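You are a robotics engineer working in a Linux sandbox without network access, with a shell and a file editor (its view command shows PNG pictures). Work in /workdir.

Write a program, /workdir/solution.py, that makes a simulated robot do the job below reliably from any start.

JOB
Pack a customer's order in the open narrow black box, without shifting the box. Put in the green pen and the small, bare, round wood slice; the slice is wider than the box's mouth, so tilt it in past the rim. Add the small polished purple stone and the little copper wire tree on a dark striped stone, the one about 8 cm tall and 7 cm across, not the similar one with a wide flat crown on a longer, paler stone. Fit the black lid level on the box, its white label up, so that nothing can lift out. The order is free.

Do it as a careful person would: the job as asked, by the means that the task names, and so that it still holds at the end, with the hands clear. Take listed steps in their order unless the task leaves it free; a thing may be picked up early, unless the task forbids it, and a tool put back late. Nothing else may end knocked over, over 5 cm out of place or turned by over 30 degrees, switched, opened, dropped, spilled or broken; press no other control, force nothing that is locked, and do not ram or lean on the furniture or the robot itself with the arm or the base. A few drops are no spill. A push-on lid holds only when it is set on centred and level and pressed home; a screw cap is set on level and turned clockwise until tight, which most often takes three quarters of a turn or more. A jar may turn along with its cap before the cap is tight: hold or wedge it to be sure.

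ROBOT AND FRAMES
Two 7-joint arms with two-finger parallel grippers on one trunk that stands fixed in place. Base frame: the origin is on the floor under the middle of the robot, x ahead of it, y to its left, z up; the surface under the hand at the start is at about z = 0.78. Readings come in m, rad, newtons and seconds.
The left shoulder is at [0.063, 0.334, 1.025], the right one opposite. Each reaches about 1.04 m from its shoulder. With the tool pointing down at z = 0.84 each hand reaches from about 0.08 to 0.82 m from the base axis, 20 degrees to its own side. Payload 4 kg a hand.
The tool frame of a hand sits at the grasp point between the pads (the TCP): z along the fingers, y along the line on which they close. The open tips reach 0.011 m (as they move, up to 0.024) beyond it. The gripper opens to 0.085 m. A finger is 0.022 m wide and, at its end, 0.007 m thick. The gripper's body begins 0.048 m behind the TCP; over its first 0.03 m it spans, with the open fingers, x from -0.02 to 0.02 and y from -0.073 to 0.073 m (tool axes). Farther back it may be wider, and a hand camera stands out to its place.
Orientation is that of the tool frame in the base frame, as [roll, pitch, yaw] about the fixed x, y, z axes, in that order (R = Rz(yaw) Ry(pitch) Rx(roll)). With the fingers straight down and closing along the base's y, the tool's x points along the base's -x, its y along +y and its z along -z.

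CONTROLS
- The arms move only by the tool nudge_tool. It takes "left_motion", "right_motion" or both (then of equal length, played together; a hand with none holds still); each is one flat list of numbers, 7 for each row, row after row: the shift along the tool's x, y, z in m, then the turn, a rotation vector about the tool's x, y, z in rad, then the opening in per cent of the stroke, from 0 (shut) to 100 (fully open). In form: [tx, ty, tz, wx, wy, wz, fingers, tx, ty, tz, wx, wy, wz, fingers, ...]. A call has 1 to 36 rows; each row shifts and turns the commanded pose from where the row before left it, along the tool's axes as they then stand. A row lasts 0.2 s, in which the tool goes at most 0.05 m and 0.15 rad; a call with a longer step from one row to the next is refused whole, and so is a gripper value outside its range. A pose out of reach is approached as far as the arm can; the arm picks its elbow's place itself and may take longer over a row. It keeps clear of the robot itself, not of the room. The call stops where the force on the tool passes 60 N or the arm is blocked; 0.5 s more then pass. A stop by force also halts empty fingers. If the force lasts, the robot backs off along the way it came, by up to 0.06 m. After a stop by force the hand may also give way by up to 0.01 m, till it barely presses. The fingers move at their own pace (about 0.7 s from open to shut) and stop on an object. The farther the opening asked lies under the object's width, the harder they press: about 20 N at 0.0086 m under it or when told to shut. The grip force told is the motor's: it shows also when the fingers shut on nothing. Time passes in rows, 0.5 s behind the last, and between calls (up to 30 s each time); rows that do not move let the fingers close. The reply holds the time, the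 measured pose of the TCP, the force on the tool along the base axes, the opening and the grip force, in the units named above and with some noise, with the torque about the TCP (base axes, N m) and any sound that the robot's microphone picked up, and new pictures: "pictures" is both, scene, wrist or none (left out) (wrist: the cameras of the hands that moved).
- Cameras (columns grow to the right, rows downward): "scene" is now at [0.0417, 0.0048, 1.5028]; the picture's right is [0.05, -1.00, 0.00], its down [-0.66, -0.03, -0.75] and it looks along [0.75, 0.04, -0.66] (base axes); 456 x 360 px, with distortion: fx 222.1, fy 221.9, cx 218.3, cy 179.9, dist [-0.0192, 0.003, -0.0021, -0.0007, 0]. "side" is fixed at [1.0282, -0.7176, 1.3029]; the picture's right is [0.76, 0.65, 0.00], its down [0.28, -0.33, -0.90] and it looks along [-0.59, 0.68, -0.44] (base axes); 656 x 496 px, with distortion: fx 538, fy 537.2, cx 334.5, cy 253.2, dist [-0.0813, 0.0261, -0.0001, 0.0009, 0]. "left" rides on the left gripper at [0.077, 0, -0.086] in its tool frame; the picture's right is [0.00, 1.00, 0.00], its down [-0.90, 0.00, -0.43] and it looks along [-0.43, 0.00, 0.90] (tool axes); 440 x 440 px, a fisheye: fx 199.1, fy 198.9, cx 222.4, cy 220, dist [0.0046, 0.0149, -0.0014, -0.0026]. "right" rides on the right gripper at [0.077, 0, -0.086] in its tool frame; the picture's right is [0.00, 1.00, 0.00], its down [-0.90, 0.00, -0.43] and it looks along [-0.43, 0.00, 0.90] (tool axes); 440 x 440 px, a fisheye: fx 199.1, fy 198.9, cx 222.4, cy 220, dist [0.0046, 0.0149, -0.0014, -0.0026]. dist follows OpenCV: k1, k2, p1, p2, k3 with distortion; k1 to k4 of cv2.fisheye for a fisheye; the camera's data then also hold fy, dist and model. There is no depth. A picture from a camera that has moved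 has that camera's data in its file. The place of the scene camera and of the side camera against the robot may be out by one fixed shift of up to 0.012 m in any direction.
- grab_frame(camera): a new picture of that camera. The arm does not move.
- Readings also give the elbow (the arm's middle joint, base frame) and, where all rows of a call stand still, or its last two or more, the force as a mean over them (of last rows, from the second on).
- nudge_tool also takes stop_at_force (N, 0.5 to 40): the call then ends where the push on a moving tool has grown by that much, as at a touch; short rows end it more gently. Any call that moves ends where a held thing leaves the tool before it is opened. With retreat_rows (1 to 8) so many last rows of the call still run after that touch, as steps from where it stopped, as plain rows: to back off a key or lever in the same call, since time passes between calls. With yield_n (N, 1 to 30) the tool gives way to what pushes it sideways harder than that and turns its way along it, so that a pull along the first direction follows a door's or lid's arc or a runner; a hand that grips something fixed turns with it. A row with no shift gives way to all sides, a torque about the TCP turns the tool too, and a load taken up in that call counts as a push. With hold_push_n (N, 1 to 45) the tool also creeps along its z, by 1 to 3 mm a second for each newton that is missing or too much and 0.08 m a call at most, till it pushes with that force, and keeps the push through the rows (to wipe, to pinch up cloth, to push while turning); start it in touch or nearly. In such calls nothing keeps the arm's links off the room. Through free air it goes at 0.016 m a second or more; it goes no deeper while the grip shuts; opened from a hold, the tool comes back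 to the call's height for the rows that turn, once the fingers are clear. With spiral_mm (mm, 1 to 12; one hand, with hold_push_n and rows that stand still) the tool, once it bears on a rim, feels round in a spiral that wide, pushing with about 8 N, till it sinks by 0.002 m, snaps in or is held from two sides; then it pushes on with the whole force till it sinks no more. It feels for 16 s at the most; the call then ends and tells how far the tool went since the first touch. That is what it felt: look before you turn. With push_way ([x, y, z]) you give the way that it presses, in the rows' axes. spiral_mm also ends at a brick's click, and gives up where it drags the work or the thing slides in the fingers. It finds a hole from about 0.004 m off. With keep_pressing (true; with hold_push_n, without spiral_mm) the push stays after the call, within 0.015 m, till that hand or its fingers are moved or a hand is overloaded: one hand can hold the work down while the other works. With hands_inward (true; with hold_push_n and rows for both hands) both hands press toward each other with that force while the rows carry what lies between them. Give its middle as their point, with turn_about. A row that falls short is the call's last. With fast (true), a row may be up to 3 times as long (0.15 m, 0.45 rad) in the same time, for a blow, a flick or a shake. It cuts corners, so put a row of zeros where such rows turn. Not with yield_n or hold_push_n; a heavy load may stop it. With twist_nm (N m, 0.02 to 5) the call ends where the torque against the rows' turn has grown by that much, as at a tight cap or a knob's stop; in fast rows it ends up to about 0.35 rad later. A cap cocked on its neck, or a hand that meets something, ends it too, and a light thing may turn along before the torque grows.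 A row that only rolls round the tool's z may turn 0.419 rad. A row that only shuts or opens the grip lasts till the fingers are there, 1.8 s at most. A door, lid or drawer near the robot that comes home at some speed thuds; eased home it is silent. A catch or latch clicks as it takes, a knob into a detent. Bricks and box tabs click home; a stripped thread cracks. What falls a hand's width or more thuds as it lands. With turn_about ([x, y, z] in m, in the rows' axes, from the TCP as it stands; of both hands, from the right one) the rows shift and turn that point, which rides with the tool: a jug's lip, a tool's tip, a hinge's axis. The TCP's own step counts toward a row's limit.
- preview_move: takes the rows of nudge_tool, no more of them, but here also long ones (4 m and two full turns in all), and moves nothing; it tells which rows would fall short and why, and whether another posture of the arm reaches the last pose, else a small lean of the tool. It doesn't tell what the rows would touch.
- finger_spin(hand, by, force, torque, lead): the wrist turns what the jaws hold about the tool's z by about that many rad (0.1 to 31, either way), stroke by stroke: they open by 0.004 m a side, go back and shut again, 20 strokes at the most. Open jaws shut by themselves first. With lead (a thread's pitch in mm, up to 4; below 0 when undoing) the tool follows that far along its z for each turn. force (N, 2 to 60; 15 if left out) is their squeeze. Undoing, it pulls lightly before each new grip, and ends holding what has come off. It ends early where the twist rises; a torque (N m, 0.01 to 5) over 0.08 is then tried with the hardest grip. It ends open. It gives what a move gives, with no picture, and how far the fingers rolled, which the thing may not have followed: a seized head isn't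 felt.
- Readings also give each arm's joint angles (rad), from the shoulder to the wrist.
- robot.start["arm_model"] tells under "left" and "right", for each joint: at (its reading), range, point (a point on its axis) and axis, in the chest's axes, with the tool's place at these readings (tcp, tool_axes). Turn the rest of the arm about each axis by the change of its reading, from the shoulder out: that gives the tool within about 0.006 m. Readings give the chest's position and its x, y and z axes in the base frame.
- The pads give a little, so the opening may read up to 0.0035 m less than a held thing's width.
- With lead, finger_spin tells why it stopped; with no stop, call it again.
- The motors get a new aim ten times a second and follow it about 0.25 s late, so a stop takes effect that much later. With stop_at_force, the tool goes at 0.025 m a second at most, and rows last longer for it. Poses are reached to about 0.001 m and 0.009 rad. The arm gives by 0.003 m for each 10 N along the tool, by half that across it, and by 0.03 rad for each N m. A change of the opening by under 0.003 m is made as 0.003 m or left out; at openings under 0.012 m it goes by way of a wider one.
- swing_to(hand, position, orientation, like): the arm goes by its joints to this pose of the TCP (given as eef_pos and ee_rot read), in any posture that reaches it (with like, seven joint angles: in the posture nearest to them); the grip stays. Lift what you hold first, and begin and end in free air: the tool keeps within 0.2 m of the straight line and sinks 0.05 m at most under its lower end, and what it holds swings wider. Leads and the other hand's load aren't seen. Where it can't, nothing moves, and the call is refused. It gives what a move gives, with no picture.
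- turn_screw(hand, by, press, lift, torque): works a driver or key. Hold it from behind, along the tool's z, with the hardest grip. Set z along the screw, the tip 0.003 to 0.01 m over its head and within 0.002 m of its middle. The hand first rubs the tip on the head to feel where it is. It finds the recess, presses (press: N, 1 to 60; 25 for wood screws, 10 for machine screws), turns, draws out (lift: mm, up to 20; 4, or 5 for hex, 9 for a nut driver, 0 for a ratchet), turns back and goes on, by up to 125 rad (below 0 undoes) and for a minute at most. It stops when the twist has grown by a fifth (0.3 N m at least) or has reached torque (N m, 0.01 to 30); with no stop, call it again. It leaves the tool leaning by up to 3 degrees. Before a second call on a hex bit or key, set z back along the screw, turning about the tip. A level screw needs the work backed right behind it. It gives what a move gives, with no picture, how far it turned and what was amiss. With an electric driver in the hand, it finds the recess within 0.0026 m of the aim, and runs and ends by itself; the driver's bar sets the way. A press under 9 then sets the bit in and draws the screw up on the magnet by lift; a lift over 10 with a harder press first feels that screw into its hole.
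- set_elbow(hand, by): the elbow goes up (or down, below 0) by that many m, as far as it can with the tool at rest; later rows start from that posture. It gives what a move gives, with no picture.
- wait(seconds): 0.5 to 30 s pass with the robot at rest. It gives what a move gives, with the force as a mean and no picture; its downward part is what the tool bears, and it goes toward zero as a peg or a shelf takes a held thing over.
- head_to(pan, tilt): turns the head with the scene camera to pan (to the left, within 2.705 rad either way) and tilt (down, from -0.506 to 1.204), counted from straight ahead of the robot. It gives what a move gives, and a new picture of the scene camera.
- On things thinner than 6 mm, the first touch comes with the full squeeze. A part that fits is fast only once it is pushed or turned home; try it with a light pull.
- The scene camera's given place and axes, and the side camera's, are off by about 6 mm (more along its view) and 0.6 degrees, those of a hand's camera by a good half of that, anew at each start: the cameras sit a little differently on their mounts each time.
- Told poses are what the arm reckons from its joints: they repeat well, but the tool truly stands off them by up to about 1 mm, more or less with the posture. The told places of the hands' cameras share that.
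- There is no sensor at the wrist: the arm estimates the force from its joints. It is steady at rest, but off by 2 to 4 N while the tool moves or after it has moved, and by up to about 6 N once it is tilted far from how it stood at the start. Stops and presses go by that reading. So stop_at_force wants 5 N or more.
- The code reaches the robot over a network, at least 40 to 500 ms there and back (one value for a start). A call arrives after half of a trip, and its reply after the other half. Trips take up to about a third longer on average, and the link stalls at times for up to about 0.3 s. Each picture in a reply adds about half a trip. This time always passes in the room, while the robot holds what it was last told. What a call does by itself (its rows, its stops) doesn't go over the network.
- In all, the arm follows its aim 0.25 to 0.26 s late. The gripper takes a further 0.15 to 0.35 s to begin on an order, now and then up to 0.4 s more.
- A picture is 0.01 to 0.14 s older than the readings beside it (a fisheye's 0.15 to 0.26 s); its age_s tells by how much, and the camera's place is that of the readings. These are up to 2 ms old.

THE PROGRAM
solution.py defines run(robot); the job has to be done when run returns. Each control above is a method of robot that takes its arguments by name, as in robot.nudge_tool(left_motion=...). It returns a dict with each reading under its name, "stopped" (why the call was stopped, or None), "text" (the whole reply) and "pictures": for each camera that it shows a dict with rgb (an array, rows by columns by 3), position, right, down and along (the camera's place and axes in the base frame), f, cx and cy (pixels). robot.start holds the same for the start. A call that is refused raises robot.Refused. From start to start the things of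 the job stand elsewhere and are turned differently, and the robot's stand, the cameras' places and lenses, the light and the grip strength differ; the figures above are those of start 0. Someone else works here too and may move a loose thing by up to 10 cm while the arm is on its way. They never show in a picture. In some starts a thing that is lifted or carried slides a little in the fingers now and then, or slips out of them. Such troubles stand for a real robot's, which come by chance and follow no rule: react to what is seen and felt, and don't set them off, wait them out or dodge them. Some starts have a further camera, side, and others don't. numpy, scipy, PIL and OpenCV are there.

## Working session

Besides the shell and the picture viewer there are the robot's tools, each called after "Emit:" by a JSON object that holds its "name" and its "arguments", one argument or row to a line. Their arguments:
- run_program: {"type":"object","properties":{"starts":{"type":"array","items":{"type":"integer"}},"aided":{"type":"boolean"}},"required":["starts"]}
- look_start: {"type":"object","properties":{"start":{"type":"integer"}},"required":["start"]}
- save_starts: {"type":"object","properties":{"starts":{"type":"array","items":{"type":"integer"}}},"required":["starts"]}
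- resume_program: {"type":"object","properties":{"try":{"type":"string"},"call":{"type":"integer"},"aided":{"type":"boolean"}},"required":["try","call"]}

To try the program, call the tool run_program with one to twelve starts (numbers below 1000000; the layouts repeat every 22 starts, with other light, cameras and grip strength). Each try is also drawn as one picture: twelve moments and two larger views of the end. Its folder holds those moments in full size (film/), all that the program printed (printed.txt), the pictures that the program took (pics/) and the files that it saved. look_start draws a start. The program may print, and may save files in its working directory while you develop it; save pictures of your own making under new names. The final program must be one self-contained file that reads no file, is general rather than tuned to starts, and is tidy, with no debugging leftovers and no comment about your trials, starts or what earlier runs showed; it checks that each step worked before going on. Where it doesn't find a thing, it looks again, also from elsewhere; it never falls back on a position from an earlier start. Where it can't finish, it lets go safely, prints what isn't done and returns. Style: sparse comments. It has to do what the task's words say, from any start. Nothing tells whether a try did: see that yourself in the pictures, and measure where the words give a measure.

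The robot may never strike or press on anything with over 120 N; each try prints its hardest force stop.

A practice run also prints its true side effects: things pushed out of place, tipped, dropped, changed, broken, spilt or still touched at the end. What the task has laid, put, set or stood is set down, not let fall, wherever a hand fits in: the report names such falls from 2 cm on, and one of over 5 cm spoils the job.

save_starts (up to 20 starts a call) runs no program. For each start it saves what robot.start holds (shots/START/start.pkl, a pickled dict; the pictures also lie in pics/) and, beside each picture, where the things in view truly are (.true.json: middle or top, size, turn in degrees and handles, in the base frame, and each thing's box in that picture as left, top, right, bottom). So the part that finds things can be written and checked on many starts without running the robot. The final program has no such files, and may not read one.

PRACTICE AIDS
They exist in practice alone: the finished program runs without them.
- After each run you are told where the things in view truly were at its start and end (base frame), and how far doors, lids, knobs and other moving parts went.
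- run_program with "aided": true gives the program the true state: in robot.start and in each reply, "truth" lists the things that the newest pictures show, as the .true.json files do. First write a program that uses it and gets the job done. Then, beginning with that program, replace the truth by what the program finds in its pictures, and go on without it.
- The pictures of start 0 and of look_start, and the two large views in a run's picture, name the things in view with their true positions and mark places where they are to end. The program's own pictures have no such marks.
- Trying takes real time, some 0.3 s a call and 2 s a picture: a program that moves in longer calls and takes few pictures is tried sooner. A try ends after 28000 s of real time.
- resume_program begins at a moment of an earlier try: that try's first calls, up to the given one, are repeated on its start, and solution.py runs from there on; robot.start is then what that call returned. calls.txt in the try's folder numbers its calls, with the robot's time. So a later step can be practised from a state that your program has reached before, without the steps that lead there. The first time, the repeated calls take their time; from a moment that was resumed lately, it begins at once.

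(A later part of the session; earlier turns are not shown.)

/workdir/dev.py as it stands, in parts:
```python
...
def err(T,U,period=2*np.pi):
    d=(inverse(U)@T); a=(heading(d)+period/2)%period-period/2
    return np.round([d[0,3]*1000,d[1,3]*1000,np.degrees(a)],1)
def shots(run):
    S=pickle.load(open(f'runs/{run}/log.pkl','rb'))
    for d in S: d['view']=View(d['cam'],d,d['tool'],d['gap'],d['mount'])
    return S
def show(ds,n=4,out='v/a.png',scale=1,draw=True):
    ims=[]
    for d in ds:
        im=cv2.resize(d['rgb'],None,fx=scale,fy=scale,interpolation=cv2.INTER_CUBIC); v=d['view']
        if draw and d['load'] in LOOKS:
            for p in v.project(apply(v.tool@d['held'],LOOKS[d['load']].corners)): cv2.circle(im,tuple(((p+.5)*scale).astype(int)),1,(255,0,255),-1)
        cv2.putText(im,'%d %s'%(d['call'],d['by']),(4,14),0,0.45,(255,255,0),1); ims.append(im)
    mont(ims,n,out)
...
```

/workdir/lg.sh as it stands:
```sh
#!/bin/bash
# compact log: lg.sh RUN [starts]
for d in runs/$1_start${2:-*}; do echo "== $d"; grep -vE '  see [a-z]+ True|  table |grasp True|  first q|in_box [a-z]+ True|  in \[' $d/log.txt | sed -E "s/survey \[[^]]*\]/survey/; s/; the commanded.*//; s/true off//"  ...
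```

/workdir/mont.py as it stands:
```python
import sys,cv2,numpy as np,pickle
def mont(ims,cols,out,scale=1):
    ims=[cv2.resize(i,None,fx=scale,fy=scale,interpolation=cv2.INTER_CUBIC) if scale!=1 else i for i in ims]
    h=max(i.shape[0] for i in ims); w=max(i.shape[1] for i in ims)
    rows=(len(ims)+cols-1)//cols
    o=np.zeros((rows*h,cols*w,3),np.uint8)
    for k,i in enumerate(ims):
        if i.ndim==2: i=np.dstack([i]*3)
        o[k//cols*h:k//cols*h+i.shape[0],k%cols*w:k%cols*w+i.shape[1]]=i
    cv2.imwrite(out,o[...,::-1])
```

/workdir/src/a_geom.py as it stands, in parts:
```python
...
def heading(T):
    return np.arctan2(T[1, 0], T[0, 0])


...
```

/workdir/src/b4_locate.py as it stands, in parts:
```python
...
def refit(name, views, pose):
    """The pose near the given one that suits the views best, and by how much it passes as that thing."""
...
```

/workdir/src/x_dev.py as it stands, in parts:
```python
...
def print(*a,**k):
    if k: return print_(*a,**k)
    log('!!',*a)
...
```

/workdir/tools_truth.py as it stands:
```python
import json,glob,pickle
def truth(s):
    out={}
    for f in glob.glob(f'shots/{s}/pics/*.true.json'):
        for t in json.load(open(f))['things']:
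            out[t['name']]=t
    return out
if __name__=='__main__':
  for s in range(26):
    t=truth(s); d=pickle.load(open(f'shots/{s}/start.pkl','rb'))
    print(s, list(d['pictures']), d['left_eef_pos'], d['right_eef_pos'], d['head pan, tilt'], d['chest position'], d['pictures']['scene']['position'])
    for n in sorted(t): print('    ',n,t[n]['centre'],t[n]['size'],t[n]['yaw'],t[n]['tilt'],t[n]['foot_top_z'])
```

Emit:
{"name": "run_program", "arguments": {
  "starts": [0,1,2,3,5,6],
  "aided": true
}}

```text
start 0: the program ran to its end; ended at 909 s after 464 calls; force stops 0; side effects: none; picture: runs/020_start0/film.png
truly, at the start (base frame, m): pen middle [0.515, -0.192, 0.785], turned 157.0 degrees; black packing box middle [0.562, -0.025, 0.828], turned -9.0 degrees; small wood slice middle [0.666, -0.368, 0.787], turned -21.0 degrees; little copper tree middle [0.761, -0.004, 0.82], turned -90.0 degrees; tumbled amethyst middle [0.537, -0.356, 0.787], turned 48.0 degrees; black packing box lid middle [0.537, 0.321, 0.794], turned -24.0 degrees
truly, at the end (base frame, m): pen middle [0.562, -0.018, 0.788], turned -118.0 degrees; black packing box middle [0.563, -0.025, 0.828], turned -9.0 degrees; small wood slice middle [0.559, -0.061, 0.809], turned -67.0 degrees; little copper tree middle [0.565, 0.007, 0.832], turned -116.0 degrees; tumbled amethyst middle [0.552, -0.08, 0.791], turned 7.0 degrees; black packing box lid middle [0.563, -0.026, 0.866], turned -9.0 degrees

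start 1: the program ran to its end; ended at 796 s after 342 calls; force stops 0; side effects: none; picture: runs/020_start1/film.png
truly, at the start (base frame, m): pen middle [0.502, -0.057, 0.785], turned 137.0 degrees; black packing box middle [0.492, 0.283, 0.828], turned -17.0 degrees; small wood slice middle [0.63, -0.13, 0.787], turned 175.0 degrees; little copper tree middle [0.665, 0.058, 0.82], turned 1.0 degrees; tumbled amethyst middle [0.45, -0.321, 0.787], turned -99.0 degrees; black packing box lid middle [0.5, 0.111, 0.794], turned -78.0 degrees; trailing bead plant middle [0.753, 0.253, 0.837], turned -90.0 degrees; flat copper tree middle [0.758, 0.139, 0.821], turned -90.0 degrees; lacy copper tree middle [0.801, 0.361, 0.846], turned -90.0 degrees
truly, at the end (base frame, m): pen middle [0.468, 0.292, 0.788], turned 76.0 degrees; black packing box middle [0.472, 0.3, 0.828], turned -28.0 degrees; small wood slice middle [0.483, 0.319, 0.81], turned 173.0 degrees; little copper tree middle [0.445, 0.265, 0.831], turned 45.0 degrees; tumbled amethyst middle [0.504, 0.348, 0.791], turned -25.0 degrees; black packing box lid middle [0.5, 0.111, 0.794], turned -78.0 degrees

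start 2: the program ran to its end; ended at 864 s after 447 calls; force stops 0; side effects: none; picture: runs/020_start2/film.png
truly, at the start (base frame, m): pen middle [0.434, -0.027, 0.785], turned 31.0 degrees; black packing box middle [0.55, 0.05, 0.828], turned 0.0 degrees; small wood slice middle [0.639, -0.023, 0.787], turned -75.0 degrees; little copper tree middle [0.666, 0.094, 0.82], turned -141.0 degrees; tumbled amethyst middle [0.454, -0.404, 0.787], turned -37.0 degrees; black packing box lid middle [0.458, 0.254, 0.794], turned 9.0 degrees; trailing bead plant middle [0.753, 0.253, 0.837], turned -90.0 degrees
truly, at the end (base frame, m): pen middle [0.559, 0.054, 0.788], turned 83.0 degrees; black packing box middle [0.548, 0.049, 0.828], turned 0.0 degrees; small wood slice middle [0.594, -0.12, 0.787], turned -74.0 degrees; little copper tree middle [0.546, 0.08, 0.832], turned -103.0 degrees; tumbled amethyst middle [0.565, 0.015, 0.796], turned -24.0 degrees; black packing box lid middle [0.458, 0.254, 0.794], turned 9.0 degrees

start 3: the program ran to its end; ended at 830 s after 410 calls; force stops 0; side effects: none; picture: runs/020_start3/film.png
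truly, at the start (base frame, m): pen middle [0.515, -0.043, 0.785], turned -60.0 degrees; black packing box middle [0.576, 0.098, 0.828], turned -100.0 degrees; small wood slice middle [0.51, -0.216, 0.787], turned -12.0 degrees; little copper tree middle [0.811, 0.096, 0.82], turned -90.0 degrees; tumbled amethyst middle [0.602, -0.047, 0.787], turned 119.0 degrees; black packing box lid middle [0.575, 0.358, 0.794], turned 32.0 degrees
truly, at the end (base frame, m): pen middle [0.58, 0.09, 0.789], turned 177.0 degrees; black packing box middle [0.577, 0.098, 0.828], turned -100.0 degrees; small wood slice middle [0.55, 0.102, 0.812], turned -174.0 degrees; little copper tree middle [0.606, 0.095, 0.833], turned 159.0 degrees; tumbled amethyst middle [0.529, 0.11, 0.791], turned -110.0 degrees; black packing box lid middle [0.577, 0.099, 0.866], turned 80.0 degrees

start 5: the program ran to its end; ended at 740 s after 362 calls; force stops 0; side effects: none; picture: runs/020_start5/film.png
truly, at the start (base frame, m): pen middle [0.606, -0.251, 0.785], turned 108.0 degrees; black packing box middle [0.633, 0.026, 0.828], turned -147.0 degrees; small wood slice middle [0.474, 0.018, 0.787], turned 138.0 degrees; little copper tree middle [0.811, 0.096, 0.82], turned -90.0 degrees; tumbled amethyst middle [0.668, -0.203, 0.787], turned 72.0 degrees; black packing box lid middle [0.585, 0.255, 0.794], turned 80.0 degrees
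truly, at the end (base frame, m): pen middle [0.622, 0.02, 0.789], turned 109.0 degrees; black packing box middle [0.63, 0.025, 0.828], turned -147.0 degrees; small wood slice middle [0.645, 0.004, 0.81], turned 106.0 degrees; little copper tree middle [0.619, 0.055, 0.832], turned -69.0 degrees; tumbled amethyst middle [0.661, -0.013, 0.791], turned -149.0 degrees; black packing box lid middle [0.631, 0.024, 0.866], turned 33.0 degrees

start 6: the program ran to its end; ended at 1164 s after 568 calls; force stops 0; side effects: none; picture: runs/020_start6/film.png
truly, at the start (base frame, m): pen middle [0.519, -0.165, 0.785], turned 155.0 degrees; black packing box middle [0.588, -0.049, 0.828], turned -92.0 degrees; small wood slice middle [0.633, -0.39, 0.787], turned -161.0 degrees; little copper tree middle [0.639, -0.141, 0.82], turned 97.0 degrees; tumbled amethyst middle [0.497, -0.363, 0.787], turned 163.0 degrees; black packing box lid middle [0.652, 0.421, 0.794], turned -3.0 degrees
truly, at the end (base frame, m): pen middle [0.587, -0.061, 0.789], turned 163.0 degrees; black packing box middle [0.587, -0.053, 0.828], turned -92.0 degrees; small wood slice middle [0.591, -0.327, 0.787], turned -168.0 degrees; little copper tree middle [0.639, -0.141, 0.82], turned 97.0 degrees; tumbled amethyst middle [0.635, -0.048, 0.791], turned -93.0 degrees; black packing box lid middle [0.652, 0.421, 0.794], turned -3.0 degrees
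```

```bash
cd /workdir && ./lg.sh 020 1 && ./lg.sh 020 2 && ./lg.sh 020 6
```

```text
== runs/020_start1
 29 survey {'box': [0.492, 0.284], 'lid': [0.501, 0.111], 'pen': [0.503, -0.057], 'stone': [0.452, -0.321], 'slice': [0.632, -0.129], 'tree': [0.666, 
 29 PICK pen right cost 0.0 via end 1 [ 0.503 -0.057] lean 0 w 10
 40   release pen bottom -1.5 gap 0.01
 43 PICK pen left cost 0.0 direct end 1 [ 0.532 -0.08 ] lean 26 w 10
 56   inhand pen True q 0.89 gap 0.0088 slid [0, 0, 0] 0° TRUE slide [0, 0, -1] tilt 26/26
 57   release pen bottom -1.1 gap 0.0088
 61 PICK stone left cost 0.5 direct end 1 [ 0.452 -0.321] lean 30 w 22
 72   inhand stone True q 0.73 gap 0.0216 slid [0, 0, 0] 0° TRUE slide [1, 1, -1] tilt 36/36
 73   release stone bottom 5.1 gap 0.0216
 77 PICK slice left cost 0.5 direct end 1 [ 0.632 -0.129] lean 55 w 68
 89   inhand slice True q 0.71 gap 0.0677 slid [1, 0, -6] 0° TRUE slide [-1, 0, -5] tilt 65/62
 90   release slice bottom 15.5 gap 0.0677
 94 PICK tree left cost 0.7 via end 1 [0.666 0.059] lean 15 w 45
104   release tree bottom -0.4 gap 0.0449
107 PICK tree left cost 0.0 direct end 1 [ 0.592 -0.   ] lean 0 w 65
117   inhand tree True q 0.78 gap 0.0656 slid [0, 0, 1] 2° TRUE slide [1, 1, 1] tilt 0/0
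120   inhand tree True q 0.78 gap 0.0653 slid [-2, -1, 1] 2° TRUE slide [0, 0, 0] tilt 4/1
123   inhand tree True q 0.79 gap 0.0653 slid [-3, -1, 5] 9° TRUE slide [-1, 0, 1] tilt 5/1
125 !! tree: the tree does not go in
128   release tree bottom -4.4 gap 0.0653
160 survey {'box': [0.49, 0.29], 'lid': [0.501, 0.111], 'tree': [0.594, -0.001]}
160 PICK tree left cost 0.0 direct end 1 [ 0.594 -0.001] lean 0 w 65
170   inhand tree True q 0.84 gap 0.0653 slid [5, 0, -4] 8° TRUE slide [1, 0, 0] tilt 0/0
173   inhand tree True q 0.86 gap 0.0653 slid [2, 0, -5] 6° TRUE slide [-1, 0, 0] tilt 4/7
176   inhand tree True q 0.85 gap 0.0648 slid [-2, -2, -3] 12° TRUE slide [-3, 0, 1] tilt 6/6
176 !! tree: the box has moved
179   release tree bottom 5.1 gap 0.0639
182 PICK tree left cost 0.0 direct end 1 [ 0.592 -0.   ] lean 0 w 65
192   inhand tree True q 0.85 gap 0.0653 slid [5, 1, -3] 7° TRUE slide [1, 0, 0] tilt 0/0
195   inhand tree True q 0.86 gap 0.0653 slid [2, 0, -2] 7° TRUE slide [0, 1, 0] tilt 5/7
198   inhand tree True q 0.86 gap 0.0648 slid [2, -1, -3] 9° TRUE slide [-2, 0, 0] tilt 2/7
200 !! tree: the tree does not go in
203   release tree bottom 4.8 gap 0.0639
235 survey {'box': [0.475, 0.293], 'lid': [0.501, 0.111], 'tree': [0.595, 0.004]}
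235 PICK tree left cost 0.0 direct end 1 [0.595 0.004] lean 0 w 65
245   inhand tree True q 0.87 gap 0.0648 slid [2, -2, -1] 2° TRUE slide [0, -1, 1] tilt 2/0
248   inhand tree True q 0.83 gap 0.0648 slid [0, -2, 2] 7° TRUE slide [-1, -1, 1] tilt 3/3
251   inhand tree True q 0.81 gap 0.0639 slid [-3, -5, -1] 5° TRUE slide [-3, -1, 2] tilt 5/7
253    stop: stopped in row 10 (left hand): the held thing left the tool
253 !! tree: the tree does not go in
253   release tree bottom 77.4 gap 0.0615
284 survey {'box': [0.473, 0.301], 'lid': [0.501, 0.111], 'tree': [0.441, 0.291]}
284 !! tree: there is no way to grip the tree
312 survey {'box': [0.472, 0.301], 'lid': [0.501, 0.111], 'tree': [0.481, 0.256]}
312 !! tree: there is no way to grip the tree
341 survey {'box': [0.472, 0.301], 'lid': [0.501, 0.111], 'tree': [0.462, 0.288]}
341 !! tree: there is no way to grip the tree
342 !! Not done: tree, lid
== runs/020_start2
 29 survey {'box': [0.55, 0.049], 'lid': [0.459, 0.253], 'pen': [0.433, -0.028], 'stone': [0.456, -0.404], 'slice': [0.639, -0.023], 'tree': [0.666, 0
 29 PICK pen left cost 0.0 direct end -1 [ 0.433 -0.028] lean 26 w 10
 41   inhand pen True q 0.86 gap 0.0120 slid [0, 0, 0] 1° TRUE slide [1, -1, 0] tilt 26/26
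 42   release pen bottom -1.6 gap 0.012
 46 PICK stone right cost 0.5 direct end -1 [ 0.456 -0.404] lean 0 w 22
 58   inhand stone True q 0.60 gap 0.0220 slid [0, 0, 0] 0° TRUE slide [-1, 0, -1] tilt 12/12
 59   release stone bottom 14.5 gap 0.022
 63 PICK slice right cost 3.5 via end -1 [ 0.639 -0.023] lean 0 w 68
 73   release slice bottom 0.4 gap 0.068
 76 PICK slice left cost 0.0 direct end -1 [ 0.592 -0.12 ] lean 55 w 68
 89   inhand slice True q 0.88 gap 0.0680 slid [0, -1, 0] 0° TRUE slide [0, 0, 2] tilt 62/62
 89   see box False  [0.6, 0.6, -0.5] -1.1° tilt 0/0
 89 !! slice: the box is not where it was
 93   release slice bottom -0.0 gap 0.068
125 survey {'box': [0.548, 0.049], 'lid': [0.459, 0.253], 'slice': [0.594, -0.121], 'tree': [0.666, 0.094]}
125 PICK slice left cost 0.0 direct end -1 [ 0.594 -0.121] lean 55 w 68
137   inhand slice True q 0.82 gap 0.0680 slid [-1, 0, 0] 0° TRUE slide [0, 0, 2] tilt 61/62
137   see box False  [0.2, -0.5, -0.5] -0.1° tilt 0/0
137 !! slice: the box is not where it was
140   release slice bottom -0.2 gap 0.068
172 survey {'box': [0.547, 0.049], 'lid': [0.459, 0.253], 'slice': [0.594, -0.119], 'tree': [0.666, 0.094]}
172 PICK slice left cost 0.0 direct end -1 [ 0.594 -0.119] lean 55 w 68
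185   inhand slice True q 0.83 gap 0.0680 slid [0, 0, 0] 0° TRUE slide [0, 1, 1] tilt 61/61
185   see box False  [0.4, -0.5, -0.5] -0.1° tilt 0/0
185 !! slice: the box is not where it was
188   release slice bottom -0.2 gap 0.068
220 survey {'box': [0.548, 0.049], 'lid': [0.459, 0.253], 'slice': [0.595, -0.121], 'tree': [0.666, 0.094]}
220 PICK slice left cost 0.0 direct end -1 [ 0.595 -0.121] lean 55 w 68
231   inhand slice True q 0.80 gap 0.0680 slid [1, 0, -1] 7° TRUE slide [0, 0, 2] tilt 62/62
231   see box False  [0.2, -0.4, -0.5] -0.2° tilt 0/0
231 !! slice: the box is not where it was
234   release slice bottom 1.0 gap 0.068
240   SWING left
269 survey {'box': [0.548, 0.049], 'lid': [0.459, 0.253], 'slice': [0.473, -0.159], 'tree': [0.666, 0.094]}
269 PICK slice left cost 0.0 direct end -1 [ 0.473 -0.159] lean 55 w 68
281   inhand slice True q 0.81 gap 0.0680 slid [1, 0, -3] 0° TRUE slide [0, 0, 1] tilt 62/61
281   see box False  [0.1, -0.4, -0.5] -0.1° tilt 0/0
281 !! slice: the box is not where it was
285   release slice bottom 2.6 gap 0.068
317 survey {'box': [0.548, 0.049], 'lid': [0.459, 0.253], 'slice': [0.534, -0.16], 'tree': [0.666, 0.094]}
317 PICK slice left cost 0.1 direct end -1 [ 0.534 -0.16 ] lean 55 w 68
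329   inhand slice True q 0.81 gap 0.0680 slid [1, -1, -1] 7° TRUE slide [1, 0, 1] tilt 62/62
329   see box False  [0.0, -0.4, -0.5] -0.1° tilt 0/0
329 !! slice: the box is not where it was
333   release slice bottom 0.6 gap 0.068
366 survey {'box': [0.547, 0.048], 'lid': [0.459, 0.253], 'slice': [0.474, -0.161], 'tree': [0.666, 0.094]}
366 PICK slice left cost 0.0 direct end -1 [ 0.474 -0.161] lean 55 w 68
378   inhand slice True q 0.81 gap 0.0680 slid [-1, -1, 0] 0° TRUE slide [1, 0, 1] tilt 62/62
378   see box False  [0.5, -0.5, -0.5] -0.1° tilt 0/0
378 !! slice: the box is not where it was
382   release slice bottom -0.9 gap 0.068
414 survey {'box': [0.548, 0.049], 'lid': [0.459, 0.253], 'slice': [0.594, -0.12], 'tree': [0.666, 0.094]}
414 PICK tree left cost 3.9 direct end -1 [0.666 0.094] lean 0 w 65
416 !! tree: the tree has moved
418 PICK tree left cost 4.6 via end -1 [0.678 0.157] lean 15 w 45
428   release tree bottom -0.5 gap 0.0452
431 PICK tree left cost 0.0 direct end -1 [0.592 0.24 ] lean 0 w 65
441   inhand tree True q 0.90 gap 0.0652 slid [-1, 1, 4] 3° TRUE slide [0, -1, 0] tilt 0/0
442   release tree bottom 9.4 gap 0.0652
447 !! Not done: slice, lid
== runs/020_start6
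 30 survey {'box': [0.587, -0.047], 'lid': [0.65, 0.421], 'pen': [0.519, -0.163], 'stone': [0.497, -0.361], 'slice': [0.633, -0.387], 'tree': [0.638, 
 30 PICK pen left cost 1.1 direct end 1 [ 0.519 -0.163] lean 26 w 10
 42   inhand pen True q 0.91 gap 0.0087 slid [0, 0, 1] 0° TRUE slide [1, 0, 0] tilt 26/26
 43   release pen bottom -1.3 gap 0.0087
 47 PICK stone right cost 0.0 direct end 1 [ 0.497 -0.361] lean 0 w 22
 52 !! stone: the stone has moved
 54 PICK stone right cost 0.0 direct end 1 [ 0.553 -0.368] lean 0 w 22
 65   inhand stone True q 0.65 gap 0.0216 slid [0, 0, 0] 0° TRUE slide [-1, 1, 0] tilt 19/20
 66   release stone bottom 12.0 gap 0.0216
 70 PICK slice left cost 2.1 direct end 1 [ 0.633 -0.387] lean 50 w 68
 83   inhand slice True q 0.38 gap 0.0675 slid [0, 1, 0] 6° TRUE slide [0, 2, 2] tilt 57/57
 83   see box False  [-0.3, -1.8, -0.5] 0.2° tilt 0/0
 83 !! slice: the box is not where it was
 87   release slice bottom 3.2 gap 0.0672
120 survey {'box': [0.586, -0.051], 'lid': [0.65, 0.422], 'slice': [0.621, -0.278], 'tree': [0.638, -0.138]}
120 PICK slice right cost 0.9 direct end 1 [ 0.621 -0.278] lean 55 w 68
132   inhand slice True q 0.71 gap 0.0681 slid [-2, 0, -1] 0° TRUE slide [0, 0, -2] tilt 61/61
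132   see box False  [-1.2, 2.3, -0.5] 0.1° tilt 0/0
132 !! slice: the box is not where it was
137   release slice bottom -1.4 gap 0.0681
169 survey {'box': [0.586, -0.051], 'lid': [0.65, 0.421], 'slice': [0.589, -0.316], 'tree': [0.638, -0.138]}
169 PICK slice right cost 0.5 direct end 1 [ 0.589 -0.316] lean 55 w 68
180   inhand slice True q 0.70 gap 0.0681 slid [0, 1, -1] 6° TRUE slide [-2, 1, -2] tilt 62/62
180   see box False  [0.7, -2.0, -0.5] 0.2° tilt 0/0
180 !! slice: the box is not where it was
183   release slice bottom 2.9 gap 0.0675
215 survey {'box': [0.586, -0.051], 'lid': [0.65, 0.421], 'slice': [0.59, -0.278], 'tree': [0.638, -0.138]}
215 PICK slice right cost 0.5 direct end 1 [ 0.59  -0.278] lean 55 w 68
228   inhand slice True q 0.82 gap 0.0675 slid [-3, 1, -1] 4° TRUE slide [-1, 0, -2] tilt 62/62
228   see box False  [-1.1, 2.2, -0.5] 0.1° tilt 0/0
228 !! slice: the box is not where it was
233   release slice bottom -0.3 gap 0.0675
265 survey {'box': [0.586, -0.051], 'lid': [0.65, 0.422], 'slice': [0.619, -0.236], 'tree': [0.638, -0.138]}
265 PICK slice right cost 0.5 direct end 1 [ 0.619 -0.236] lean 55 w 68
276   inhand slice True q 0.27 gap 0.0675 slid [-1, 0, 0] 2° TRUE slide [-2, 1, -3] tilt 62/62
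276   see box False  [1.3, -2.1, -0.5] 0.2° tilt 0/0
276 !! slice: the box is not where it was
279   release slice bottom -0.9 gap 0.0675
311 survey {'box': [0.586, -0.051], 'lid': [0.65, 0.422], 'slice': [0.591, -0.319], 'tree': [0.638, -0.138]}
311 PICK slice right cost 0.5 direct end 1 [ 0.591 -0.319] lean 55 w 68
324   inhand slice True q 0.76 gap 0.0675 slid [-2, 0, 0] 0° TRUE slide [1, 0, -2] tilt 62/62
324   see box False  [-1.3, 2.2, -0.5] 0.3° tilt 0/0
324 !! slice: the box is not where it was
329   release slice bottom -1.2 gap 0.0675
361 survey {'box': [0.586, -0.051], 'lid': [0.65, 0.421], 'slice': [0.591, -0.318], 'tree': [0.638, -0.139]}
361 PICK slice right cost 0.5 direct end 1 [ 0.591 -0.318] lean 55 w 68
372   inhand slice True q 0.74 gap 0.0675 slid [1, -1, 4] 17° TRUE slide [0, 1, 0] tilt 62/62
372   see box False  [1.1, -2.0, -0.5] 0.1° tilt 0/0
372 !! slice: the box is not where it was
375   release slice bottom 6.2 gap 0.0675
407 survey {'box': [0.586, -0.051], 'lid': [0.65, 0.421], 'slice': [0.591, -0.281], 'tree': [0.638, -0.138]}
407 PICK slice right cost 0.5 direct end 1 [ 0.591 -0.281] lean 55 w 68
420   inhand slice True q 0.75 gap 0.0681 slid [-2, 0, -1] 1° TRUE slide [-1, 0, -2] tilt 62/62
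420   see box False  [-1.2, 2.2, -0.5] 0.1° tilt 0/0
420 !! slice: the box is not where it was
424   release slice bottom 2.8 gap 0.0672
456 survey {'box': [0.586, -0.051], 'lid': [0.65, 0.421], 'slice': [0.591, -0.324], 'tree': [0.638, -0.138]}
456 PICK tree right cost 0.6 via end 1 [ 0.638 -0.138] lean 15 w 45
458 !! tree: the tree has moved
460 !! tree: there is no way to grip the tree
491 survey {'box': [0.586, -0.051], 'lid': [0.65, 0.421], 'slice': [0.591, -0.324], 'tree': [0.638, -0.138]}
491 PICK tree right cost 0.7 via end 1 [ 0.638 -0.138] lean 15 w 45
493 !! tree: the tree has moved
495 !! tree: there is no way to grip the tree
526 survey {'box': [0.586, -0.051], 'lid': [0.65, 0.422], 'slice': [0.591, -0.324], 'tree': [0.638, -0.139]}
526 PICK tree right cost 0.6 via end 1 [ 0.638 -0.139] lean 15 w 45
528 !! tree: the tree has moved
530 !! tree: there is no way to grip the tree
561 survey {'box': [0.586, -0.051], 'lid': [0.65, 0.422], 'slice': [0.591, -0.323], 'tree': [0.638, -0.138]}
561 PICK tree right cost 0.8 via end 1 [ 0.638 -0.138] lean 15 w 45
563 !! tree: the tree has moved
565 !! tree: there is no way to grip the tree
568 !! Not done: slice, tree, lid
```

```bash
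cd /workdir && cat > t23.py <<'E'
from dev import *
S=shots('020_start1')
ds=[d for d in S if d['by']!='survey' and 88<=d['call']<=126]
show(ds,4)
E
python3 t23.py; sed -n '105,128p' runs/020_start1/trace.txt | cut -c1-330; grep -E "^ ?(5[0-9]|6[0-9]|7[0-9]|9[0-9]|1[12][0-9]) " runs/020_start1/log.txt | cut -c1-260
```

```text
105 nudge t264.7 l rows 2 f70.0 pos [0.5812, -0.0073, 0.8425] gap 0.0700 grip 0.0 F [0.4, -2.3, 1.8] q [0.68, 0.81, 0.02, 1.35, 0.25, 0.82, -1.0]
106 nudge t267.0 l rows 7 f70.0 pos [0.5745, -0.0078, 0.8666] gap 0.0700 grip 0.0 F [0.6, -1.6, 0.1] q [0.69, 0.76, 0.02, 1.35, 0.24, 0.87, -0.99]
107 nudge t269.2 l rows 7 f70.0 pos [0.5743, -0.0074, 0.932] gap 0.0700 grip 0.1 F [0.7, -0.6, 0.1] q [0.69, 0.69, 0.01, 1.26, 0.22, 1.02, -0.95]
108 nudge t273.8 l rows 19 f85.2 pos [0.5943, 0.0013, 0.9294] gap 0.0848 grip 0.0 F [-1.0, -0.3, 1.5] q [0.39, 0.9, -0.42, 0.89, 0.33, 1.4, 0.68]
109 grab_ t0.0
110 nudge t277.3 l rows 11 f85.2 pos [0.5946, 0.0011, 0.889] gap 0.0848 grip 0.0 F [-0.1, -1.6, 0.0] q [0.39, 0.93, -0.41, 0.96, 0.34, 1.31, 0.65]
111 grab_ t0.0
112 nudge t280.6 l rows 10 f85.2 pos [0.5941, 0.0007, 0.8518] gap 0.0848 grip 0.1 F [0.1, -2.0, 0.7] q [0.39, 0.96, -0.4, 1.02, 0.35, 1.22, 0.64]
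113 nudge t282.2 l rows 4 f85.2 pos [0.5939, 0.0011, 0.8441] gap 0.0848 grip 0.2 F [-0.7, -0.6, 1.5] q [0.39, 0.97, -0.4, 1.03, 0.35, 1.2, 0.64]
114 nudge t284.6 l rows 2 f61.0 pos [0.5941, 0.0011, 0.8446] gap 0.0656 grip 21.0 F [-0.7, -0.3, 2.4] q [0.39, 0.97, -0.4, 1.03, 0.35, 1.2, 0.64]
115 nudge t286.5 l rows 5 f61.0 pos [0.5947, 0.0011, 0.8739] gap 0.0656 grip 20.6 F [1.0, 0.2, -1.2] q [0.39, 0.94, -0.4, 0.99, 0.34, 1.27, 0.65]
116 nudge t290.1 l rows 14 f61.0 pos [0.4811, 0.2512, 0.9535] gap 0.0656 grip 21.0 F [0.2, -1.3, -1.5] q [0.02, 0.39, -0.22, 1.7, 0.09, 1.07, 0.03]
117 grab_ t0.0
118 nudge t295.7 l rows 27 f61.0 pos [0.4838, 0.2551, 0.8838] gap 0.0653 grip 20.4 F [-0.3, 0.0, -1.2] q [0.03, 0.5, -0.2, 1.79, 0.13, 0.88, 0.03] stopped in row 20 (left hand): the force on the tool changed by as much as was asked; the commanded pose now lies on the row's line, as far along as the tool got
119 nudge t300.5 l rows 20 f61.0 pos [0.4813, 0.2494, 0.954] gap 0.0653 grip 20.8 F [-0.3, -0.7, -1.6] q [0.02, 0.39, -0.22, 1.69, 0.09, 1.08, 0.05]
120 grab_ t0.0
121 nudge t305.9 l rows 27 f61.0 pos [0.4822, 0.258, 0.8844] gap 0.0653 grip 21.1 F [-0.3, -0.8, -0.2] q [0.02, 0.47, -0.2, 1.83, 0.13, 0.83, 0.04] stopped in row 20 (left hand): the force on the tool changed by as much as was asked; the commanded pose now lies on the row's line, as far along as the tool got
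122 nudge t310.8 l rows 20 f61.0 pos [0.4787, 0.2513, 0.9541] gap 0.0653 grip 20.3 F [-0.3, -0.5, -1.9] q [0.01, 0.37, -0.22, 1.72, 0.08, 1.04, 0.06]
123 grab_ t0.0
124 nudge t317.1 l rows 31 f61.0 pos [0.4826, 0.2622, 0.8847] gap 0.0653 grip 20.5 F [-0.8, -2.4, 1.2] q [-0.03, 0.41, -0.22, 1.96, 0.09, 0.64, 0.13] stopped in row 25 (left hand): the force on the tool changed by as much as was asked; the commanded pose now lies on the row's line, as far along as the tool got
125 nudge t322.2 l rows 21 f61.0 pos [0.4782, 0.2534, 0.9583] gap 0.0653 grip 20.5 F [-0.2, -1.4, -3.0] q [-0.03, 0.28, -0.24, 1.85, 0.05, 0.87, 0.14]
126 nudge t323.9 l rows 4 f61.0 pos [0.4783, 0.2536, 0.9588] gap 0.0653 grip 20.3 F [-0.1, -1.6, -3.0] q [-0.03, 0.28, -0.24, 1.85, 0.05, 0.87, 0.14]
127 nudge t327.5 l rows 14 f61.0 pos [0.5933, 0.0031, 0.8782] gap 0.0653 grip 20.6 F [-0.5, -1.7, -1.4] q [0.27, 0.88, -0.47, 1.15, 0.28, 1.09, 0.74]
128 nudge t330.4 l rows 10 f61.0 pos [0.5942, 0.0019, 0.8453] gap 0.0653 grip 20.0 F [0.4, -0.9, 0.8] q [0.28, 0.92, -0.46, 1.17, 0.29, 1.02, 0.75] stopped in row 10 (left hand): the force on the tool changed by as much as was asked; the commanded pose now lies on the row's line, as far along as the tool got
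 50   table -0.3
 52   grasp True 0.0088 22.3
 56   inhand pen True q 0.89 gap 0.0088 slid [0, 0, 0] 0° TRUE slide [0, 0, -1] tilt 26/26
 56   see box True true off [0.3, -1.2, -0.5] 0.4° tilt 0/0
 57   release pen bottom -1.1 gap 0.0088
 61   see box True true off [0.0, -1.2, -0.5] -0.5° tilt 0/0
 61   in_box pen True
 61   in ['pen'] pen [-4, 5] t0 z[0.784, 0.794] | box [0, -1] t0 z[0.78, 0.877]
 61 PICK stone left cost 0.5 direct end 1 [ 0.452 -0.321] lean 30 w 22
 63   see stone True true off [-1.5, 1.1, 0.0] -9.8° tilt 0/0
 65   see stone True true off [-1.0, 1.0, 0.0] -10.4° tilt 0/0
 67   table 0.0
 69   grasp True 0.0216 6.3
 72   inhand stone True q 0.73 gap 0.0216 slid [0, 0, 0] 0° TRUE slide [1, 1, -1] tilt 36/36
 72   see box True true off [-0.3, 0.4, -0.5] -0.6° tilt 0/0
 73   release stone bottom 5.1 gap 0.0216
 77   see box True true off [0.0, -1.0, -0.5] 0.4° tilt 0/0
 77   in_box stone True
 77   in ['pen', 'stone'] pen [-6, 4] t18 z[0.782, 0.795] | box [0, -1] t0 z[0.78, 0.877] | stone [48, -11] t41 z[0.781, 0.812]
 77 PICK slice left cost 0.5 direct end 1 [ 0.632 -0.129] lean 55 w 68
 90   release slice bottom 15.5 gap 0.0677
 94   see box True true off [-0.3, -1.2, -0.5] 0.2° tilt 0/0
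 94   in_box slice True
 94   in ['pen', 'slice', 'stone'] pen [-5, -3] t48 z[0.78, 0.796] | box [0, -1] t0 z[0.78, 0.877] | slice [10, -1] t37 z[0.779, 0.839] | stone [52, -8] t0 z[0.784, 0.798]
 94 PICK tree left cost 0.7 via end 1 [0.666 0.059] lean 15 w 45
 96   see tree True true off [-1.0, -0.2, 0.5] -0.5° tilt 0/0
 98   see tree True true off [-1.0, -0.2, 0.5] 1.5° tilt 0/0
111   see tree True true off [-0.0, -1.1, 0.5] 0.5° tilt 0/0
114   grasp True 0.0656 21.0
117   inhand tree True q 0.78 gap 0.0656 slid [0, 0, 1] 2° TRUE slide [1, 1, 1] tilt 0/0
117   see box True true off [0.1, 0.0, -0.5] 0.2° tilt 0/0
120   inhand tree True q 0.78 gap 0.0653 slid [-2, -1, 1] 2° TRUE slide [0, 0, 0] tilt 4/1
120   see box True true off [-0.1, 0.2, -0.5] -0.5° tilt 0/0
123   inhand tree True q 0.79 gap 0.0653 slid [-3, -1, 5] 9° TRUE slide [-1, 0, 1] tilt 5/1
123   see box True true off [0.6, 1.1, -0.5] 0.3° tilt 0/0
125 !! tree: the tree does not go in
128   release tree bottom -4.4 gap 0.0653
```

View /workdir/v/a.png

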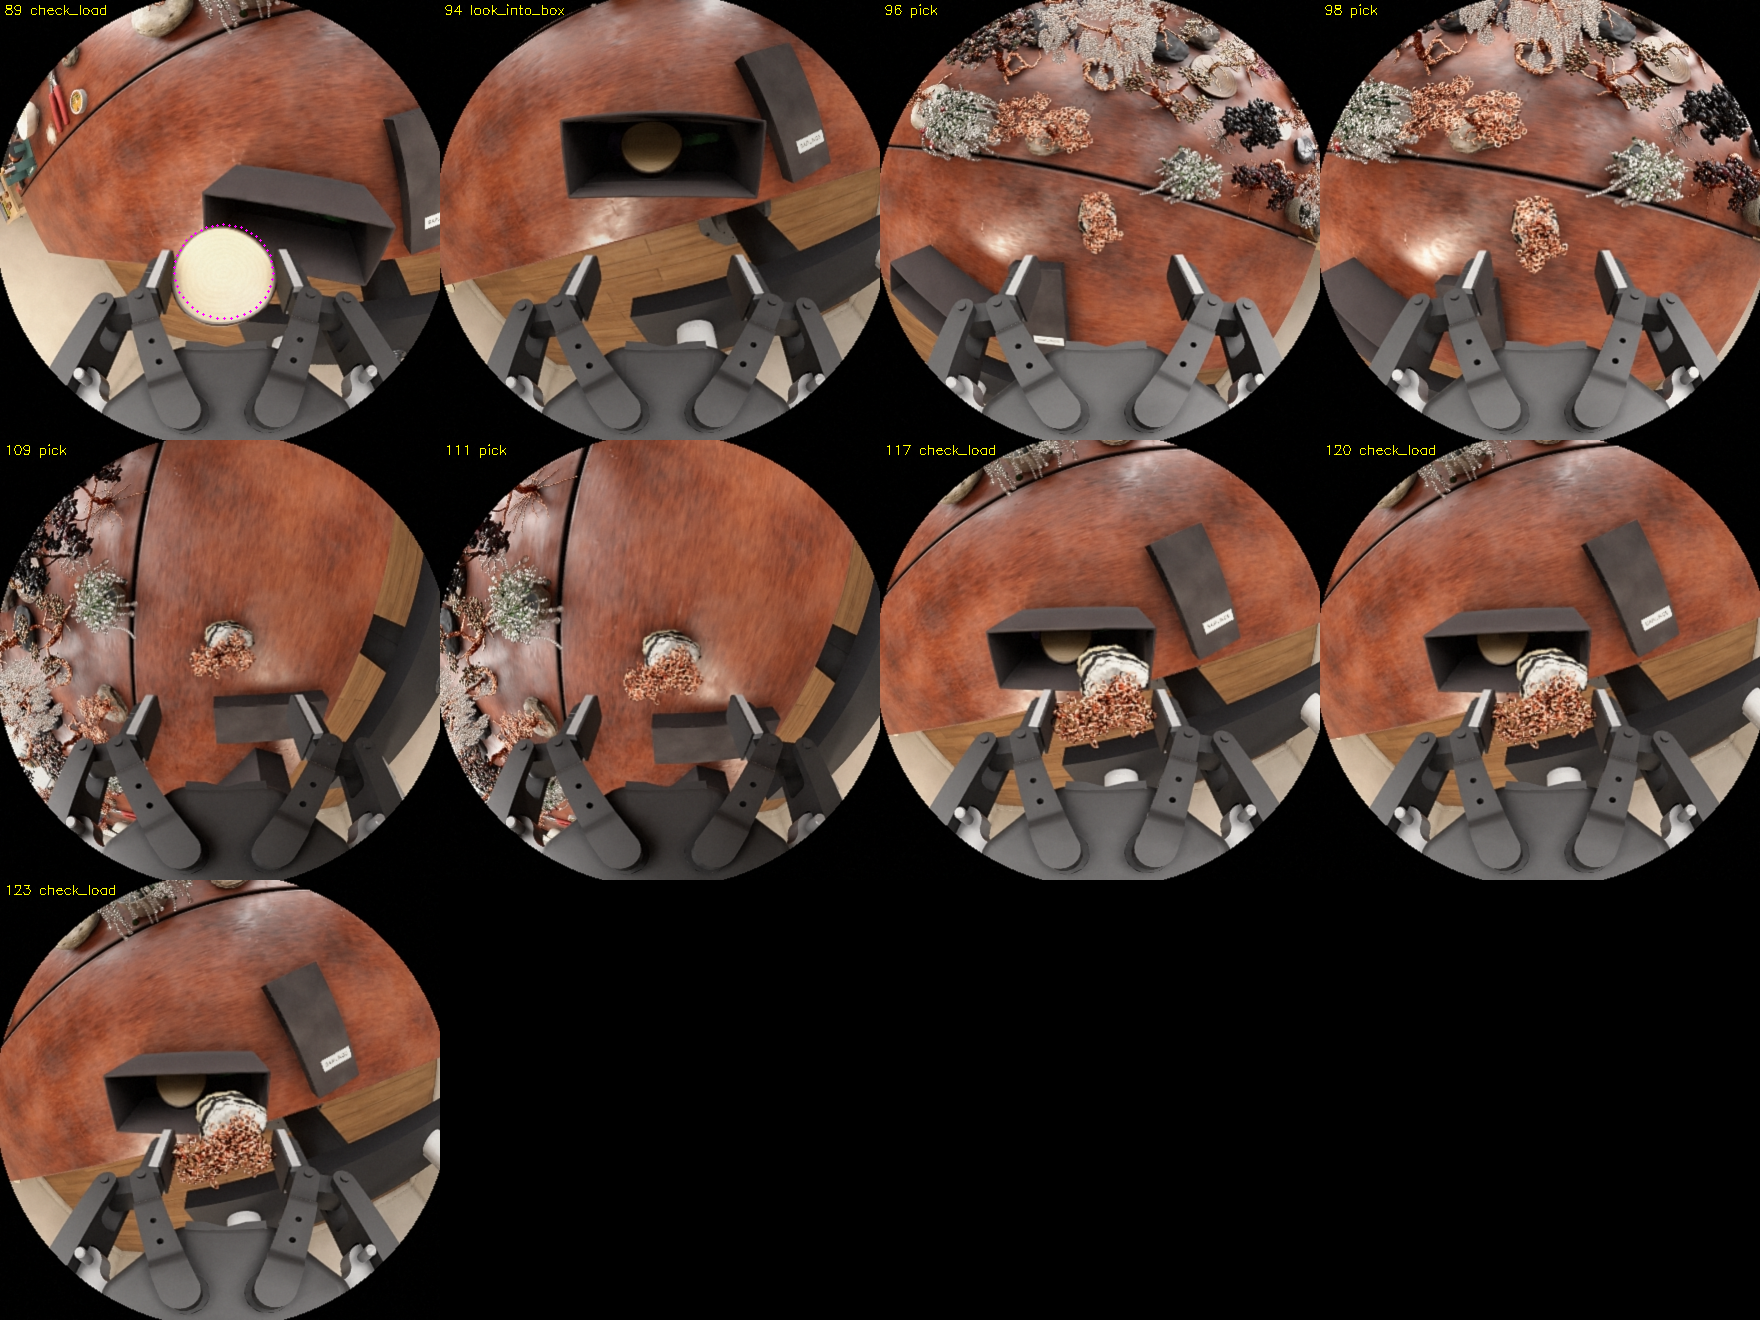

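```bash
cd /workdir && cat > t24.py <<'E'
from dev import *
S=shots('020_start6'); S2=shots('020_start2')
ds=[d for d in S if d['by']=='pick' and d['call']>450][:4]+[d for d in S if d['by']=='check_load' and d['load']=='slice'][:2]+[d for d in S2 if d['by']=='check_load' and d['load']=='slice'][:2]
show(ds,4)
for d in ds[:4]:
    T=d['things']['tree']; P,m=refit('tree',[d['view']],T); print(d['call'],m,err(P,T),d['truth'].get('tree',{}).get('centre'),T[:2,3],np.degrees(heading(T)))
for d in ds[4:]:
    T=d['things']['box']; P,m=refit('box',[d['view']],T); print(d['call'],m,err(P,T))
E
python3 t24.py; grep -E "^(45|46)[0-9] " runs/020_start6/log.txt | cut -c1-200
```

```text
458 0.04929042910190684 [ 0.2 -1.1  0.3] [0.639, -0.141, 0.82] [ 0.6376 -0.1385] 97.40909264912753
493 0.033242336670632255 [-0.5 -0.3  0. ] [0.639, -0.141, 0.82] [ 0.638  -0.1385] 97.84354276264564
528 0.03238601975138167 [ 0.4 -0.4  1.8] [0.639, -0.141, 0.82] [ 0.6381 -0.1386] 97.84354276264564
563 0.052106850184551856 [ 0.2 -0.5  1.3] [0.639, -0.141, 0.82] [ 0.6377 -0.1382] 97.1887338539247
83 0.06780104712041879 [-1.3 -1.  -0.3]
132 0.07499999999999996 [-0.5  0.5 -0.4]
89 0.06658031088082894 [ 0.1  0.8 -0.8]
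137 0.08541666666666659 [-0.7  0.1  0.3]
456 survey [ 0.38   0.714 -0.478] {'box': [0.586, -0.051], 'lid': [0.65, 0.421], 'slice': [0.591, -0.324], 'tree': [0.638, -0.138]}
456 PICK tree right cost 0.6 via end 1 [ 0.638 -0.138] lean 15 w 45
458   see tree True true off [-22.2, -2.0, 43.6] -53.7° tilt 0/99
458 !! tree: the tree has moved
460 !! tree: there is no way to grip the tree
```

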